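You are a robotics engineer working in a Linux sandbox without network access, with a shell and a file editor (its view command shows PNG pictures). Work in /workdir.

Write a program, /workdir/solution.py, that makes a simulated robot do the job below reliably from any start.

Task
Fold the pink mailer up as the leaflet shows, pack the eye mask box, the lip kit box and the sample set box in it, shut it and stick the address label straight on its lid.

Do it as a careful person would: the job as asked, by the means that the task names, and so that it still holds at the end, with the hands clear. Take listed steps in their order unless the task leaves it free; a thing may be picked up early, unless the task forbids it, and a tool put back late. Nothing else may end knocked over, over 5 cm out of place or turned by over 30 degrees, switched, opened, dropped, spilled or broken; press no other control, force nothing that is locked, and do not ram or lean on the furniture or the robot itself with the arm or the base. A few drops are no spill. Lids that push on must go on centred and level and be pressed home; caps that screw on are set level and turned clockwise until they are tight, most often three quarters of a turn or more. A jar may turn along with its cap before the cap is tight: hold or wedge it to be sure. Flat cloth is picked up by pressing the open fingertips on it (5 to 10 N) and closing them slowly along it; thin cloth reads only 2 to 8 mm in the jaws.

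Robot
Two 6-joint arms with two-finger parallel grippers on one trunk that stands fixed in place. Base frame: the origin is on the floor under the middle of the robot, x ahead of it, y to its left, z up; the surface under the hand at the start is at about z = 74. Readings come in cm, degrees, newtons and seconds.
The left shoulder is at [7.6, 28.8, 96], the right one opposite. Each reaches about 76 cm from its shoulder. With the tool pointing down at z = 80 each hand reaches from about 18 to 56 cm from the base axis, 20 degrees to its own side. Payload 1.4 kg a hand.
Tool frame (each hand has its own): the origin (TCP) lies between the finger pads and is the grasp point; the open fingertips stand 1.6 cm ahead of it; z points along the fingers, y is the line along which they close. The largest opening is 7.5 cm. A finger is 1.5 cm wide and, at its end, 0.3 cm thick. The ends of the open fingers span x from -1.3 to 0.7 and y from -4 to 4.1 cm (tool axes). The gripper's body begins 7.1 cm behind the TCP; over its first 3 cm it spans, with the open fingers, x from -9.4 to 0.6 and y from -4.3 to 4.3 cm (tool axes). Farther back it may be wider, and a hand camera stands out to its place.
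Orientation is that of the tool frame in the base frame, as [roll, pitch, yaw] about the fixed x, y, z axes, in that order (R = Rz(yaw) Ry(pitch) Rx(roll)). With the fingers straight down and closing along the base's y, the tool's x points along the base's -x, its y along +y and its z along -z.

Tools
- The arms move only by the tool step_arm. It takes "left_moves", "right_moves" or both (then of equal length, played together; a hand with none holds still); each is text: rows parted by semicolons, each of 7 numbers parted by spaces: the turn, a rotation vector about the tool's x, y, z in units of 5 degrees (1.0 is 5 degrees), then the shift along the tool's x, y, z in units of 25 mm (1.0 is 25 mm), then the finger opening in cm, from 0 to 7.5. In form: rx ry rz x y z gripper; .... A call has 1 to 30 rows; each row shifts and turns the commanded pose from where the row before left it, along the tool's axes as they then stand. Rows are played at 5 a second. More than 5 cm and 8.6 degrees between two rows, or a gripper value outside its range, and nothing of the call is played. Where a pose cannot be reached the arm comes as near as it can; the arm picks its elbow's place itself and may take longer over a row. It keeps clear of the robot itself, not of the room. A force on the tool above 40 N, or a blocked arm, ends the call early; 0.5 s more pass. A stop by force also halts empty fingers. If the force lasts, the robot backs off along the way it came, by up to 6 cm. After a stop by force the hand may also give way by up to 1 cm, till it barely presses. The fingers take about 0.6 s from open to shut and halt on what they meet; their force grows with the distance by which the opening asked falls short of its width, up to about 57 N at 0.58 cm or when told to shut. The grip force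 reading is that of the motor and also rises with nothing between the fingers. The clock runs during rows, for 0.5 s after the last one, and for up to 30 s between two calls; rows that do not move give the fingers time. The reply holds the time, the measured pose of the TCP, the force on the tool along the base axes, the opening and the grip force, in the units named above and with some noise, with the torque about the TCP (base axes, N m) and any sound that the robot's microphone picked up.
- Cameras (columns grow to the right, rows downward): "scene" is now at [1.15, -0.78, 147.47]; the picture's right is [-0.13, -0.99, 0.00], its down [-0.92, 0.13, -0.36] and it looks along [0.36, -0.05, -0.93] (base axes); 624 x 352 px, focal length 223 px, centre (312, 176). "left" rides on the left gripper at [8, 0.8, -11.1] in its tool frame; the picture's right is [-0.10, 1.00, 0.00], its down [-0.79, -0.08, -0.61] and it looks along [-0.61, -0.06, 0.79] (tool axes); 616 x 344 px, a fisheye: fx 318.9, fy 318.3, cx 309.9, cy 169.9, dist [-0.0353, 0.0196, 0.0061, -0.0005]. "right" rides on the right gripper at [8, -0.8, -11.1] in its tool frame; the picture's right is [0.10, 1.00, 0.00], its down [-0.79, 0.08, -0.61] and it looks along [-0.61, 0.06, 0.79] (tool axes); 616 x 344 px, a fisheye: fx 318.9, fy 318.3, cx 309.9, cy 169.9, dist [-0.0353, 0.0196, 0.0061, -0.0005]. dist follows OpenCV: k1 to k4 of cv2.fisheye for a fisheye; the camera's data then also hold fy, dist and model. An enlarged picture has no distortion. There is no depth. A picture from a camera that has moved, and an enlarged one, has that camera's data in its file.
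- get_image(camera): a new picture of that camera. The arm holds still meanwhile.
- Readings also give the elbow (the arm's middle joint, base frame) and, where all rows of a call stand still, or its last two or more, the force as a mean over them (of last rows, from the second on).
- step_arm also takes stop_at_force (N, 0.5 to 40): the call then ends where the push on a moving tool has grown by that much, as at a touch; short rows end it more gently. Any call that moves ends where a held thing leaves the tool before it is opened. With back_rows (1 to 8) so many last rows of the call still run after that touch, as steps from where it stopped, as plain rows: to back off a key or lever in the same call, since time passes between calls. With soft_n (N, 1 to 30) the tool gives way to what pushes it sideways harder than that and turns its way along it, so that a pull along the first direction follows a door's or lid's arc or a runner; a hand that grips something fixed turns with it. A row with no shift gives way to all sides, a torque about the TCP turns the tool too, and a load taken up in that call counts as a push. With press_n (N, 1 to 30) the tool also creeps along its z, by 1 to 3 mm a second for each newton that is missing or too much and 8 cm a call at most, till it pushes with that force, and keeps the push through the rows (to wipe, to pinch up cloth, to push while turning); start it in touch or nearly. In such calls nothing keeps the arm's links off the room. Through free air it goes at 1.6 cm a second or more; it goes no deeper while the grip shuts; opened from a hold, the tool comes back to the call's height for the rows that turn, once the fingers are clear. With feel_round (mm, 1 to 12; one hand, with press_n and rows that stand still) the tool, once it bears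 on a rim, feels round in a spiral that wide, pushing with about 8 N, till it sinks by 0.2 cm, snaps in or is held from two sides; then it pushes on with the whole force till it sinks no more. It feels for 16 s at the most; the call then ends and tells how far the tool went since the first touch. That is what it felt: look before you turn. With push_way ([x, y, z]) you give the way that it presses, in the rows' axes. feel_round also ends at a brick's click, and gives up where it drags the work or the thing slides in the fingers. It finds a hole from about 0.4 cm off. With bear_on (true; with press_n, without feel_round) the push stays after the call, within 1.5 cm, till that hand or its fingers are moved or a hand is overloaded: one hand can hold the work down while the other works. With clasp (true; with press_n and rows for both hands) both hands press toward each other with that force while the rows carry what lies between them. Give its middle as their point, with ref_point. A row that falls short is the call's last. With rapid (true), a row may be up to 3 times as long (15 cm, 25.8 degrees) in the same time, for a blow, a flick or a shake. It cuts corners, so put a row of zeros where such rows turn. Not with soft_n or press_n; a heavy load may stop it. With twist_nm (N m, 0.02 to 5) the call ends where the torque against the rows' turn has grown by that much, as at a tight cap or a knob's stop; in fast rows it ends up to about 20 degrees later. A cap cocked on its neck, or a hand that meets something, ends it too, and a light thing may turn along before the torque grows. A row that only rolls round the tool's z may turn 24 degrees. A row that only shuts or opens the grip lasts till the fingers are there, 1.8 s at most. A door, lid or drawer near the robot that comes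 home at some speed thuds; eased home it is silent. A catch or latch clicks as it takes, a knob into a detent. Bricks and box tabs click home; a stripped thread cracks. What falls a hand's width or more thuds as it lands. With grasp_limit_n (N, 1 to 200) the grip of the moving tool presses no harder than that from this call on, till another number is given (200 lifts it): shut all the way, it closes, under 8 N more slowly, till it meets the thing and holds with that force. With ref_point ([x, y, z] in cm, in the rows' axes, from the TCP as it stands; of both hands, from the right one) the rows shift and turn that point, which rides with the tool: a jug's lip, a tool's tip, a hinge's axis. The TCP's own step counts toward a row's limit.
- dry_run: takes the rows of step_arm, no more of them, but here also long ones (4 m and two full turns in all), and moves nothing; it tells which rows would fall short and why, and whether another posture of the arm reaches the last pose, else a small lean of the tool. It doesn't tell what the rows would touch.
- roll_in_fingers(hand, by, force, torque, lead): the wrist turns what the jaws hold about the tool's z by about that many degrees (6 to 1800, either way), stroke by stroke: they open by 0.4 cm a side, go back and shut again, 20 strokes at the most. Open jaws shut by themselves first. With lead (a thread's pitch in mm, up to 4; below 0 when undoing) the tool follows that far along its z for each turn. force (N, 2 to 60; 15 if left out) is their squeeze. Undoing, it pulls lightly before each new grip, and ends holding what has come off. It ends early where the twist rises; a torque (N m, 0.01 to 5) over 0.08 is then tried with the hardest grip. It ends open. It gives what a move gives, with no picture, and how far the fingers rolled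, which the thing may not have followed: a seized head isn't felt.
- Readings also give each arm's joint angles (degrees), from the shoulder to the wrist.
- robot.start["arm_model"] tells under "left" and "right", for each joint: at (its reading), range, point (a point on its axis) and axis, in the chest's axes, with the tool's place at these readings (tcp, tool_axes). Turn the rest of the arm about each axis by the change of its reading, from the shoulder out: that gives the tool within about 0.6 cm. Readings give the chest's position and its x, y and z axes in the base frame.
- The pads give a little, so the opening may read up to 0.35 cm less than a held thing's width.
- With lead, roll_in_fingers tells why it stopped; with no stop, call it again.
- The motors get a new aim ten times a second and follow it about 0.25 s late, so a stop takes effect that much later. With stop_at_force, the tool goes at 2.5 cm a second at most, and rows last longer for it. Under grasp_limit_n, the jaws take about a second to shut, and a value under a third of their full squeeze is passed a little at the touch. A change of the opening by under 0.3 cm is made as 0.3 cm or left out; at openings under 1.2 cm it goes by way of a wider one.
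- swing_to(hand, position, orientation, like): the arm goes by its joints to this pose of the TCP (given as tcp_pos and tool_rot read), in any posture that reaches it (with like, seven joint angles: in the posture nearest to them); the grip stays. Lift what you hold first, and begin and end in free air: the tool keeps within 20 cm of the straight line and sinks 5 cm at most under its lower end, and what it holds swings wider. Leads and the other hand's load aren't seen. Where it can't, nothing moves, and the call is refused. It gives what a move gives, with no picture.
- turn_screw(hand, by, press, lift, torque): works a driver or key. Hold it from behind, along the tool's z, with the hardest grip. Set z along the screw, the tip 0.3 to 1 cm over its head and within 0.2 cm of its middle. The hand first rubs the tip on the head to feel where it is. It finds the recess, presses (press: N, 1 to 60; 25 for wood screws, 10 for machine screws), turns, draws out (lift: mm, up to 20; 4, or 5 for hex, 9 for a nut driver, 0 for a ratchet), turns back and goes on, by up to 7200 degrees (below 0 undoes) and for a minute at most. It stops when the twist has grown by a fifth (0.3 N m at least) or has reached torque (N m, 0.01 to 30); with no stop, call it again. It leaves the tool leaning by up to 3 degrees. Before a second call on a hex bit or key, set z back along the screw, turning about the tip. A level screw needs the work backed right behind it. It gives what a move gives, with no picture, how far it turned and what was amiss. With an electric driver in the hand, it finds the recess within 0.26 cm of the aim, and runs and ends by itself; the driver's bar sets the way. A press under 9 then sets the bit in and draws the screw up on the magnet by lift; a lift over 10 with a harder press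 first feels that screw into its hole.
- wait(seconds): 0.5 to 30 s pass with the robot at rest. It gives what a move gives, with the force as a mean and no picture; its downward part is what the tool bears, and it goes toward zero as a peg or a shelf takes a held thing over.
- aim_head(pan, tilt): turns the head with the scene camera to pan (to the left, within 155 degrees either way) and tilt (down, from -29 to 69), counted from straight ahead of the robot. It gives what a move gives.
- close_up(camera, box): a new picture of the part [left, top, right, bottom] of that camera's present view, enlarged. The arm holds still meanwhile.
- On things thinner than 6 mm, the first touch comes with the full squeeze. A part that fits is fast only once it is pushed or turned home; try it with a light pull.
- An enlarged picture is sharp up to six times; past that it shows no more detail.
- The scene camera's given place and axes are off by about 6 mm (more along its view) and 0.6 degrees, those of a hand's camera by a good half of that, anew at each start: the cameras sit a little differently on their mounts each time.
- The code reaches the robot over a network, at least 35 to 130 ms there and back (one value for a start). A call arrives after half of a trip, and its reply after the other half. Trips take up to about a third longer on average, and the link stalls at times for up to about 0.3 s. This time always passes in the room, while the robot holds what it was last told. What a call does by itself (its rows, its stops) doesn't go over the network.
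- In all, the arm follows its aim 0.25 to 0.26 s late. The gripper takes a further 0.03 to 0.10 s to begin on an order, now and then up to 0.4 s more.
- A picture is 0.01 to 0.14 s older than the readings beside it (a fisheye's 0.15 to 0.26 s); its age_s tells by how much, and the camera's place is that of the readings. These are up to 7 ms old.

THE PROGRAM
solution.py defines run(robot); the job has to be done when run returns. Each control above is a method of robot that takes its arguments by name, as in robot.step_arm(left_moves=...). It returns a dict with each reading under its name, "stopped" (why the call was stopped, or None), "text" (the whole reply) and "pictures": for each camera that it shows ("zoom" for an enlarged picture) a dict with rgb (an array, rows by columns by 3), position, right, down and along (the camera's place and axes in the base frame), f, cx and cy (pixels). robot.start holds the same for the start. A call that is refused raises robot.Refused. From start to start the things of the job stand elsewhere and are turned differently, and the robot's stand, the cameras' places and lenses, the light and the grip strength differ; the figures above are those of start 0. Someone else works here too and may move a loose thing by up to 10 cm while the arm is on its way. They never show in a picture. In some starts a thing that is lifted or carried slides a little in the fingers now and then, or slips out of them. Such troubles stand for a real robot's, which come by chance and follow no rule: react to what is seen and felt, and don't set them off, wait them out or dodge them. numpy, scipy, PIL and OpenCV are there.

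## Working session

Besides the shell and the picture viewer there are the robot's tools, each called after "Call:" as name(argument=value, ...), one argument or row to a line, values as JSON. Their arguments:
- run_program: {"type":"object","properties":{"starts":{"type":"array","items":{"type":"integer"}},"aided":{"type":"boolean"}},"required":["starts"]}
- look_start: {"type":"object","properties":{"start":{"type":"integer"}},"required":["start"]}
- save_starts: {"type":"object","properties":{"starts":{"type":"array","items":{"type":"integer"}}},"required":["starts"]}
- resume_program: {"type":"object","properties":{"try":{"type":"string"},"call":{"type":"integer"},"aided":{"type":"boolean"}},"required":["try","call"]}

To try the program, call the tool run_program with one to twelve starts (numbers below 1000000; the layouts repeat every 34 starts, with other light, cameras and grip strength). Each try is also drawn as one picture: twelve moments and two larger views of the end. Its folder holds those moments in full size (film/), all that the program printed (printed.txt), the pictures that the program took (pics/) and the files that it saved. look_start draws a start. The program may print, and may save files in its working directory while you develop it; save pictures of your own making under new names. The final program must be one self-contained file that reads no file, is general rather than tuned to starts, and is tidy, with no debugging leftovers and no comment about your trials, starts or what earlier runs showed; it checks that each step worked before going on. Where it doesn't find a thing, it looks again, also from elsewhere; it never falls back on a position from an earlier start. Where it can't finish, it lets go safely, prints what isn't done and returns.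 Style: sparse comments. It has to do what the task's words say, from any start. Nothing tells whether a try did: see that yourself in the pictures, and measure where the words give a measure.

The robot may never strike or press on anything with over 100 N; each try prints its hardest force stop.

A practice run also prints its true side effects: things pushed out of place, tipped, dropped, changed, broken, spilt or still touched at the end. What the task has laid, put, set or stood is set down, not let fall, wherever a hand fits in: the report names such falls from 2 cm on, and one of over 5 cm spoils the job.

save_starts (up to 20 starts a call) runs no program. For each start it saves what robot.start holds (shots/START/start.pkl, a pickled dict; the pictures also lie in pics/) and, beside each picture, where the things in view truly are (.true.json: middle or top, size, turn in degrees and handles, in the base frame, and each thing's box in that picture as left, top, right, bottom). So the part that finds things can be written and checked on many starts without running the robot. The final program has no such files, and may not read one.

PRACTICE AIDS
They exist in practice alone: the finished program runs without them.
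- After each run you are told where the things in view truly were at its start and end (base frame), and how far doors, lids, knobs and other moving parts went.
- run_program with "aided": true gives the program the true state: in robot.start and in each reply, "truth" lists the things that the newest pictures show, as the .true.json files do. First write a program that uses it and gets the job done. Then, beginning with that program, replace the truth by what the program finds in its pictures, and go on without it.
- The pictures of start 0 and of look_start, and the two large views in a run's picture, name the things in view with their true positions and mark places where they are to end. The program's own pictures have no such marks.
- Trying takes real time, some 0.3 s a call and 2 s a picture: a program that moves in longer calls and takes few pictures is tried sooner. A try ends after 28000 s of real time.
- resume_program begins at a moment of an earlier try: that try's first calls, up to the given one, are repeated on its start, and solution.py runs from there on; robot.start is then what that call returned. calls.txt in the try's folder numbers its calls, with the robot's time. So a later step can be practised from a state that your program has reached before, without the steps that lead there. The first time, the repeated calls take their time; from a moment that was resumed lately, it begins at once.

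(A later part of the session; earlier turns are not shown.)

```bash
cd /workdir && ls -la . src dev runs | head -120
```

```text
.:
total 2636
drwxr-xr-x  8 agent agent    4096 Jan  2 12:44 .
drwxr-xr-x 22 root  root     4096 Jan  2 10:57 ..
drwxr-xr-x  2 agent agent    4096 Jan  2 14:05 dev
-rw-r--r--  1 agent agent  928940 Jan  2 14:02 m1.png
-rw-r--r--  1 agent agent 1683252 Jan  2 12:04 m2.png
drwxr-xr-x  2 agent agent    4096 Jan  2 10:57 pics
drwxr-xr-x 37 agent agent    4096 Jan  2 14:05 runs
drwxr-xr-x 36 agent agent    4096 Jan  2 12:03 shots
-rw-r--r--  1 agent agent   41925 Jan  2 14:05 solution.py
drwxr-xr-x  2 agent agent    4096 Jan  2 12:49 src
drwxr-xr-x  3 agent agent    4096 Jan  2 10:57 start0

dev:
total 356
drwxr-xr-x 2 agent agent   4096 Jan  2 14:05 .
drwxr-xr-x 8 agent agent   4096 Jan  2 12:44 ..
-rw-r--r-- 1 agent agent   6761 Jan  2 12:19 base.py
-rw-r--r-- 1 agent agent   2410 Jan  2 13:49 body.py
-rw-r--r-- 1 agent agent 257636 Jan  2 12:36 calfit.pkl
-rw-r--r-- 1 agent agent   1610 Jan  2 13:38 clear.py
-rw-r--r-- 1 agent agent   3926 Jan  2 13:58 dbg.py
-rw-r--r-- 1 agent agent   1064 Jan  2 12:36 draw.py
-rw-r--r-- 1 agent agent   1512 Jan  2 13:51 dry.py
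-rw-r--r-- 1 agent agent   1517 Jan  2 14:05 e.py
-rw-r--r-- 1 agent agent   2320 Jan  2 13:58 e034.py
-rw-r--r-- 1 agent agent   1839 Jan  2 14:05 e035.py
-rw-r--r-- 1 agent agent   1614 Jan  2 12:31 e1.py
-rw-r--r-- 1 agent agent    220 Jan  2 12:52 env.py
-rw-r--r-- 1 agent agent   5782 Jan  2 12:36 fit.py
-rw-r--r-- 1 agent agent   1219 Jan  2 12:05 geo.py
-rwxr-xr-x 1 agent agent    279 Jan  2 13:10 last.sh
-rw-r--r-- 1 agent agent   1998 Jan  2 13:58 lib.py
-rwxr-xr-x 1 agent agent    156 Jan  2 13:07 mk.sh
-rw-r--r-- 1 agent agent   4291 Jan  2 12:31 model.py
-rw-r--r-- 1 agent agent    553 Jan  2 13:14 mont.py
-rw-r--r-- 1 agent agent    588 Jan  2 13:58 t.py
-rw-r--r-- 1 agent agent    597 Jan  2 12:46 t2.py
-rw-r--r-- 1 agent agent   1564 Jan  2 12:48 t3.py

runs:
total 148
drwxr-xr-x 37 agent agent 4096 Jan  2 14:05 .
drwxr-xr-x  8 agent agent 4096 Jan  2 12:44 ..
drwxr-xr-x  4 agent agent 4096 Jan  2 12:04 003_start4
drwxr-xr-x  4 agent agent 4096 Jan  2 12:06 004_start4
drwxr-xr-x  4 agent agent 4096 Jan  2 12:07 005_start4
drwxr-xr-x  4 agent agent 4096 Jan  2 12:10 006_start4
drwxr-xr-x  4 agent agent 4096 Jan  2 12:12 007_start4
drwxr-xr-x  4 agent agent 4096 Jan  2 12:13 008_start4
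drwxr-xr-x  4 agent agent 4096 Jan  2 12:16 009_start13
drwxr-xr-x  4 agent agent 4096 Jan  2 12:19 010_start13
drwxr-xr-x  4 agent agent 4096 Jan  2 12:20 011_start13
drwxr-xr-x  4 agent agent 4096 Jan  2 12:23 012_start13
drwxr-xr-x  4 agent agent 4096 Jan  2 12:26 013_start13
drwxr-xr-x  4 agent agent 4096 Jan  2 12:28 014_start4
drwxr-xr-x  4 agent agent 4096 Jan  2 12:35 015_start13
drwxr-xr-x  4 agent agent 4096 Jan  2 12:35 015_start15
drwxr-xr-x  4 agent agent 4096 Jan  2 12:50 016_start21
drwxr-xr-x  4 agent agent 4096 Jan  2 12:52 017_start21
drwxr-xr-x  4 agent agent 4096 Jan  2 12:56 018_start21
drwxr-xr-x  4 agent agent 4096 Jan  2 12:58 019_start21
drwxr-xr-x  4 agent agent 4096 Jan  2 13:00 020_start21
drwxr-xr-x  4 agent agent 4096 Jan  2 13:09 021_start4
drwxr-xr-x  4 agent agent 4096 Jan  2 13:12 022_start4
drwxr-xr-x  4 agent agent 4096 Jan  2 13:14 023_start4
drwxr-xr-x  4 agent agent 4096 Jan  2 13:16 024_start4
drwxr-xr-x  4 agent agent 4096 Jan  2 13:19 025_start4
drwxr-xr-x  4 agent agent 4096 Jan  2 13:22 026_start4
drwxr-xr-x  4 agent agent 4096 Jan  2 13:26 027_start4
drwxr-xr-x  4 agent agent 4096 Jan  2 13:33 028_start4
drwxr-xr-x  4 agent agent 4096 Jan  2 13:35 029_start4
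drwxr-xr-x  3 agent agent 4096 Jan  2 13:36 030_start4
drwxr-xr-x  4 agent agent 4096 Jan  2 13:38 031_start4
drwxr-xr-x  4 agent agent 4096 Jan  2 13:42 032_start4
drwxr-xr-x  4 agent agent 4096 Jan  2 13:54 033_start4
drwxr-xr-x  4 agent agent 4096 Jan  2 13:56 034_start4
drwxr-xr-x  4 agent agent 4096 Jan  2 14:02 035_start4
drwxr-xr-x  4 agent agent 4096 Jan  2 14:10 036_start4

src:
total 52
drwxr-xr-x 2 agent agent  4096 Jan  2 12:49 .
drwxr-xr-x 8 agent agent  4096 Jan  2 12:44 ..
-rw-r--r-- 1 agent agent  2264 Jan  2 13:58 a_geo.py
-rw-r--r-- 1 agent agent 11942 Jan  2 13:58 b_arm.py
-rw-r--r-- 1 agent agent  3449 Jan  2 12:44 c_view.py
-rw-r--r-- 1 agent agent  5501 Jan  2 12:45 d_model.py
-rw-r--r-- 1 agent agent  9378 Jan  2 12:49 e_fit.py
-rw-r--r-- 1 agent agent  1950 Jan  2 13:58 f_job.py
```

```bash
cd /workdir && cat src/a_geo.py src/b_arm.py
```

```text
"""Fold the pink mailer, pack the three boxes, shut it and stick on the label."""
from collections import namedtuple

import cv2
import numpy as np
from scipy.spatial.transform import Rotation

TABLE = 74.0
HANDS = ("left", "right")
X, Y, Z = np.eye(3)
TIP = 1.6 * Z
TRUNK = np.array([16.4, 39.4, 87.5])
DOWN = np.diag([-1.0, 1.0, -1.0])


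class Failed(Exception):
    """A step of the job could not be done."""


def V(*a):
    return np.array(a, float)


def unit(v):
    return np.asarray(v, float) / np.linalg.norm(v)


def cs(a):
    return np.cos(np.radians(a)), np.sin(np.radians(a))


def wrap(a, period=360.0):
    return (a + period / 2) % period - period / 2


def turn(v):
    return cv2.Rodrigues(np.radians(np.asarray(v, float)))[0]


def rotvec(R):
    return np.degrees(Rotation.from_matrix(R).as_rotvec())


def rx(a):
    return turn(a * X)


def ry(a):
    return turn(a * Y)


def rz(a):
    return turn(a * Z)


def ori(heading, tilt=0.0, roll=0.0):
    """Fingers tilted from straight down towards the heading, then rolled."""
    return rz(heading) @ ry(-tilt) @ DOWN @ rz(roll)


def bearing(v):
    return float(np.degrees(np.arctan2(v[1], v[0])))


class Pose(namedtuple("Pose", "p R grip push free", defaults=(None, np.zeros(3), False))):
    """A pose of a hand. push: the force (N) of the fingertips; free: reached by the joints, not in a line."""

    def moved(self, shift):
        return self._replace(p=self.p + shift, push=np.zeros(3))

    def back(self, distance):
        return self.moved(-distance * self.R[:, 2])

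    def opened(self, grip):
        return self._replace(grip=grip)

    def pushing(self, push):
        return self._replace(push=push)

    def freely(self):
        return self._replace(free=True)


def at(point, R, grip=None, finger=0, push=np.zeros(3)):
    """Pose with a fingertip (finger = +-1) or the middle of both tips at the point."""
    offset = TIP + (finger * grip / 2 * Y if finger else 0)
    return Pose(np.asarray(point, float) - R @ offset, R, grip, push)


def tool(along, closing):
    """Orientation with the fingers pointing along one direction and the tool's y nearest to the other."""
    z = unit(along)
    x = unit(np.cross(closing, z))
    return np.c_[x, np.cross(z, x), z]


class Arm:
    """Kinematics of one arm, with the errors between its readings and its true pose."""
    USED = [0, 1, 3, 4, 5, 6]
    # joint zeros, mount of the arm, mount of the camera (degrees, cm)
    SPREAD = V(1.2, 1.2, 1.2, 1.8, 1.3, 2.2, .3, .3, .3, .6, .6, .05, .3, .3, .3, .25, .25, .25)
    SAG = V(0, 0.09, 0.15, 0.25, 0.45, 0)
    FRICTION = V(0.3, 0.7, 0.45, 0.45, 0.45, 0.35)
    STIFFNESS = V(1.4, 1.4, 1.4, 0.175, 0.175, 0.175)

    def __init__(self, name, start):
        model, chest = start["arm_model"][name], V(*start["chest position"])
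        self.name = name
        self.side = 1 if name == "left" else -1
        self.zero = np.array(model["at"])[self.USED]
        self.limits = np.array(model["range"])[self.USED]
        self.points = np.array(model["point"])[self.USED] + chest
        self.axes = np.array([unit(model["axis"][i]) for i in self.USED])
        self.tcp = model["tcp"] + chest
        u, _, vt = np.linalg.svd(np.array(model["tool_axes"]).T)
        self.tool = u @ vt
        self.error = np.zeros(len(self.SPREAD))
        self.q = self.zero.copy()
        self.read(start)
        self.sync(self.read_p, self.read_R)
        self.grip = float(np.clip(self.opening, 0, 7.5))

    def forward(self, q):
        R, t, points, axes = np.eye(3), np.zeros(3), [], []
        for axis, point, angle in zip(self.axes, self.points, q - self.zero):
            points.append(R @ point + t)
            axes.append(R @ axis)
            Q = turn(axis * angle)
            t = t + R @ (point - Q @ point)
            R = R @ Q
        return R @ self.tcp + t, R @ self.tool, np.array(points), np.array(axes)

    def inverse(self, p, R, q=None, margin=0.0):
        """Joint angles for a pose and how far they miss it."""
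        if q is None:
            heading = self.axes[0, 2] * bearing(p - 24 * R[:, 2] - self.points[0])
            q = V(heading, 35, 110, 20, 90, 0)
        for _ in range(40):
            p1, R1, points, axes = self.forward(q)
            miss = np.r_[p - p1, 20 * cv2.Rodrigues(R @ R1.T)[0].ravel()]
            if np.linalg.norm(miss) < 0.005:
                break
            J = np.r_[np.cross(axes, p1 - points).T, 20 * axes.T]
            step = np.degrees(np.linalg.solve(J.T @ J + 0.3 * np.eye(6), J.T @ miss))
            step *= min(1, 20 / np.abs(step).max())
            q = np.clip(q + step, self.limits[:, 0] + margin, self.limits[:, 1] - margin)
            q[2] = max(q[2], 12)
        return q, float(np.linalg.norm(miss))

    def sag(self, q):
        p, R, points, axes = self.forward(q)
        masses = ((points[1:3].mean(0), 2, 0.9), (points[2:4].mean(0), 3, 1.2),
                  (points[4], 4, 0.4), (p - 11 * R[:, 2], 6, 0.9))
        torque = np.zeros(6)
        for centre, joints, kg in masses:
            torque[:joints] -= 0.098 * kg * np.cross(axes, centre - points)[:joints, 2]
        return self.SAG * (torque - V(0, 7, 0, 0, 0, 0))

    def true_pose(self, q, error=None):
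        e = self.error if error is None else error
        p, R = self.forward(q + e[:6] + self.sag(q))[:2]
        Q = turn(e[9:12])
        return self.points[0] + e[6:9] + Q @ (p - self.points[0]), Q @ R

    def joints_for(self, pose, near=None):
        """Joint readings at which the hand truly has this pose, and by how much it falls short."""
        e, Q = self.error, turn(self.error[9:12])
        p = self.points[0] + Q.T @ (pose.p - self.points[0] - e[6:9])
        q, miss = self.inverse(p, Q.T @ pose.R, None if near is None else near + e[:6], -5.0)
        q = q - e[:6] - self.sag(q)
        return q, miss + np.maximum(0, np.maximum(self.limits[:, 0] + 1.5 - q, q - self.limits[:, 1] + 1.5)).sum()

    def reaches(self, poses):
        q = None
        for pose in poses:
            q, miss = self.joints_for(pose, q)
            if miss > 0.1:
                return False
        return True

    def links(self, q):
        """Spheres (centres, radii) along the forearm, the wrist, the hand, its fingers and its camera."""
        p, R, points, _ = self.forward(q)
        hand = p + V((-3.8, 0, -18.4), (-4.4, 0, -9), (-3, 0, -5), TIP, (0, 0, -14), (8.5, 0, -12)) @ R.T
        ends = ((points[2], 6.0, points[3], 6.0), (points[3], 4.7, points[4], 4.7), (hand[0], 4.3, hand[1], 5.3),
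                (hand[2], 3.0, hand[3], 0.0), (hand[4], 1.5, hand[5], 1.5))
        spheres = np.vstack([np.linspace(np.r_[a, r], np.r_[b, s], 7) for a, r, b, s in ends])
        return spheres[:, :3], spheres[:, 3]

    def gap(self, q, other, other_q):
        (a, r), (b, s) = self.links(q), other.links(other_q)
        return (np.linalg.norm(a[:, None] - b, axis=2) - r[:, None] - s).min()

    def room(self, q):
        """How far the arm stays from the trunk, the table and the ends of its joints' ranges."""
        centres, radii = self.links(q)
        beyond = np.abs(centres) - TRUNK
        trunk = np.linalg.norm(np.maximum(beyond, 0), axis=1) + np.minimum(beyond.max(1), 0) - radii
        table = (centres[:, 2] - radii - TABLE)[np.r_[0:21, 28:35]]
        return min(trunk.min(), table.min(), np.minimum(q - self.limits[:, 0], self.limits[:, 1] - q).min() / 3)

    def rate(self, poses):
        """The least room along the poses (below zero where they are out of reach), and the joints at each."""
        q, worst, joints = None, np.inf, []
        for pose in poses:
            q, miss = self.joints_for(pose, q)
            worst = min(worst, self.room(q) - miss)
            joints.append(q)
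        return worst, joints

    def read(self, reply):
        self.read_p = V(*reply[self.name + "_tcp_pos"])
        self.read_R = Rotation.from_euler("xyz", reply[self.name + "_tool_rot"], degrees=True).as_matrix()
        self.q = self.inverse(self.read_p, self.read_R, np.array(reply[self.name + "_joint angles"])[self.USED], -5.0)[0]
        self.opening = reply[self.name + "_opening"]
        self.force = V(*reply[self.name + "_contact_force"])

    def sync(self, p, R):
        self.sent = (p, R)
        self.aim = self.inverse(p, R, self.q, -5.0)[0]
        self.lead, self.push = np.zeros(6), np.zeros(3)

    @property
    def pose(self):
        return Pose(*self.true_pose(self.q), self.opening)

    @property
    def goal(self):
        return Pose(*self.true_pose(self.aim), self.grip, self.push)

    def tip(self, finger=0):
        p, R, opening = self.pose[:3]
        return p + R @ (TIP + finger * opening / 2 * Y)

    def plan(self, way, speed, spin):
        """Evenly spaced steps along the way: joint readings, opening and push."""
        last, q, out = self.goal, self.aim, []
        for pose in way:
            pose = pose._replace(grip=last.grip) if pose.grip is None else pose
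            if pose.free:
                out += self.travel(q, last.grip, pose)
                last, q = pose, out[-1][0]
                continue
            swing = rotvec(last.R.T @ pose.R)
            count = int(np.ceil(max(np.linalg.norm(pose.p - last.p) / speed, np.linalg.norm(swing) / spin,
                                    np.linalg.norm(pose.push - last.push) / 3.5, 0.5) - 0.02))
            for k in np.arange(1, count + 1) / count:
                q, miss = self.joints_for(Pose(last.p + k * (pose.p - last.p), last.R @ turn(k * swing)), q)
                if miss > 3.0:
                    raise Failed(f"the {self.name} hand cannot reach {np.round(pose.p)}")
                out.append((np.clip(q, self.limits[:, 0] + 1.5, self.limits[:, 1] - 1.5),
                            last.grip + k * (pose.grip - last.grip), last.push + k * (pose.push - last.push)))
            last = pose
        return out

    def travel(self, q, grip, pose):
        """Steps that take the joints straight from q to the pose."""
        end, miss = self.joints_for(pose)
        if miss > 3.0:
            raise Failed(f"the {self.name} hand cannot reach {np.round(pose.p)}")
        end = np.clip(end, self.limits[:, 0] + 1.5, self.limits[:, 1] - 1.5)
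        hands = [self.forward(q + k * (end - q))[:2] for k in np.linspace(0, 1, 9)]
        fastest = max(max(np.linalg.norm(b[0] - a[0]) / 3.6, np.linalg.norm(rotvec(a[1].T @ b[1])) / 6.5)
                      for a, b in zip(hands, hands[1:]))
        count = int(8 * fastest) + 1
        return [(q + k * (end - q), grip + k * (pose.grip - grip), np.zeros(3)) for k in np.arange(1, count + 1) / count]

    def rows(self, steps):
        """Rows for step_arm; each joint is led by its friction and by the push that it has to give."""
        out = []
        for q, grip, push in steps:
            p, R, points, axes = self.forward(q)
            torque = np.cross(axes, p + R @ TIP - points) / 100 @ np.c_[push, self.push]
            give, before = (torque / self.STIFFNESS[:, None]).T
            self.lead = np.clip(self.lead + 4 * (q - self.aim) + give - before, -self.FRICTION, self.FRICTION)
            p, R = self.forward(np.clip(q + self.lead + give, self.limits[:, 0] + 0.5, self.limits[:, 1] - 0.5))[:2]
            p0, R0 = self.sent
            row = np.r_[rotvec(R0.T @ R) / 5, R0.T @ (p - p0) / 2.5, np.clip(grip, 0, 7.5)]
            out.append(" ".join(f"{x:.4f}" for x in row))
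            self.sent, self.aim, self.grip, self.push = (p, R), q, grip, push
        return "; ".join(out)


class Rig:
    """The robot, moved and read in true coordinates."""
    HEAD_SPREAD = V(.45, .45, .7, .45, .45, .45)

    def __init__(self, robot):
        self.robot = robot
        self.left, self.right = (Arm(name, robot.start) for name in HANDS)
        self.arms = {"left": self.left, "right": self.right}
        self.head_error = np.zeros(6)
        self.scene = robot.start["pictures"]["scene"]
        self.reply = robot.start

    def call(self, name, **args):
        self.reply = getattr(self.robot, name)(**args)
        for arm in self.arms.values():
            if arm.name + "_tcp_pos" in self.reply:
                arm.read(self.reply)
        return self.reply

    def move(self, ways, speed=3.0, spin=6.5, **options):
        """Play the ways {arm: [poses]} together; speed in cm and spin in degrees a row."""
        plans = {arm: arm.plan(way, speed, spin) for arm, way in ways.items()}
        count = max(map(len, plans.values()))
        for first in range(0, count, 30):
            rows = {arm.name + "_moves": arm.rows((steps + steps[-1:] * (count - len(steps)))[first:first + 30])
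                    for arm, steps in plans.items()}
            reply = self.call("step_arm", **rows, **options)
            if reply["stopped"] or "out of reach" in reply["text"]:
                for arm in plans:
                    arm.sync(arm.read_p, arm.read_R)
                return False
        return True

    def go(self, arm, *way, **options):
        return self.move({arm: way}, **options)

    def swing(self, arm, pose):
        q = arm.joints_for(pose)[0]
        p, R = arm.forward(q)[:2]
        self.call("swing_to", hand=arm.name, position=p.tolist(), like=np.insert(q, 2, 0).tolist(),
                  orientation=Rotation.from_matrix(R).as_euler("xyz", degrees=True).tolist())
        arm.sync(p, R)

    def hand_view(self, arm):
        return View(self.call("get_image", camera=arm.name)["pictures"][arm.name], self, arm)

    def scene_view(self, centre=None, half=None):
        """The whole scene, or an enlargement that spans half (cm) to each side of the centre."""
        if centre is None:
            self.scene = self.call("get_image", camera="scene")["pictures"]["scene"]
            return View(self.scene, self)
        whole = View(self.scene, self)
        reach = self.scene["f"] * half / ((centre - whole.eye) @ whole.axes[2]) * whole.size / whole.size[0]
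        middle = np.clip(whole.px(centre), reach, whole.size - reach)
        box = np.r_[middle - reach, middle + reach].astype(int).tolist()
        return View(self.call("close_up", camera="scene", box=box)["pictures"]["zoom"], self)
```

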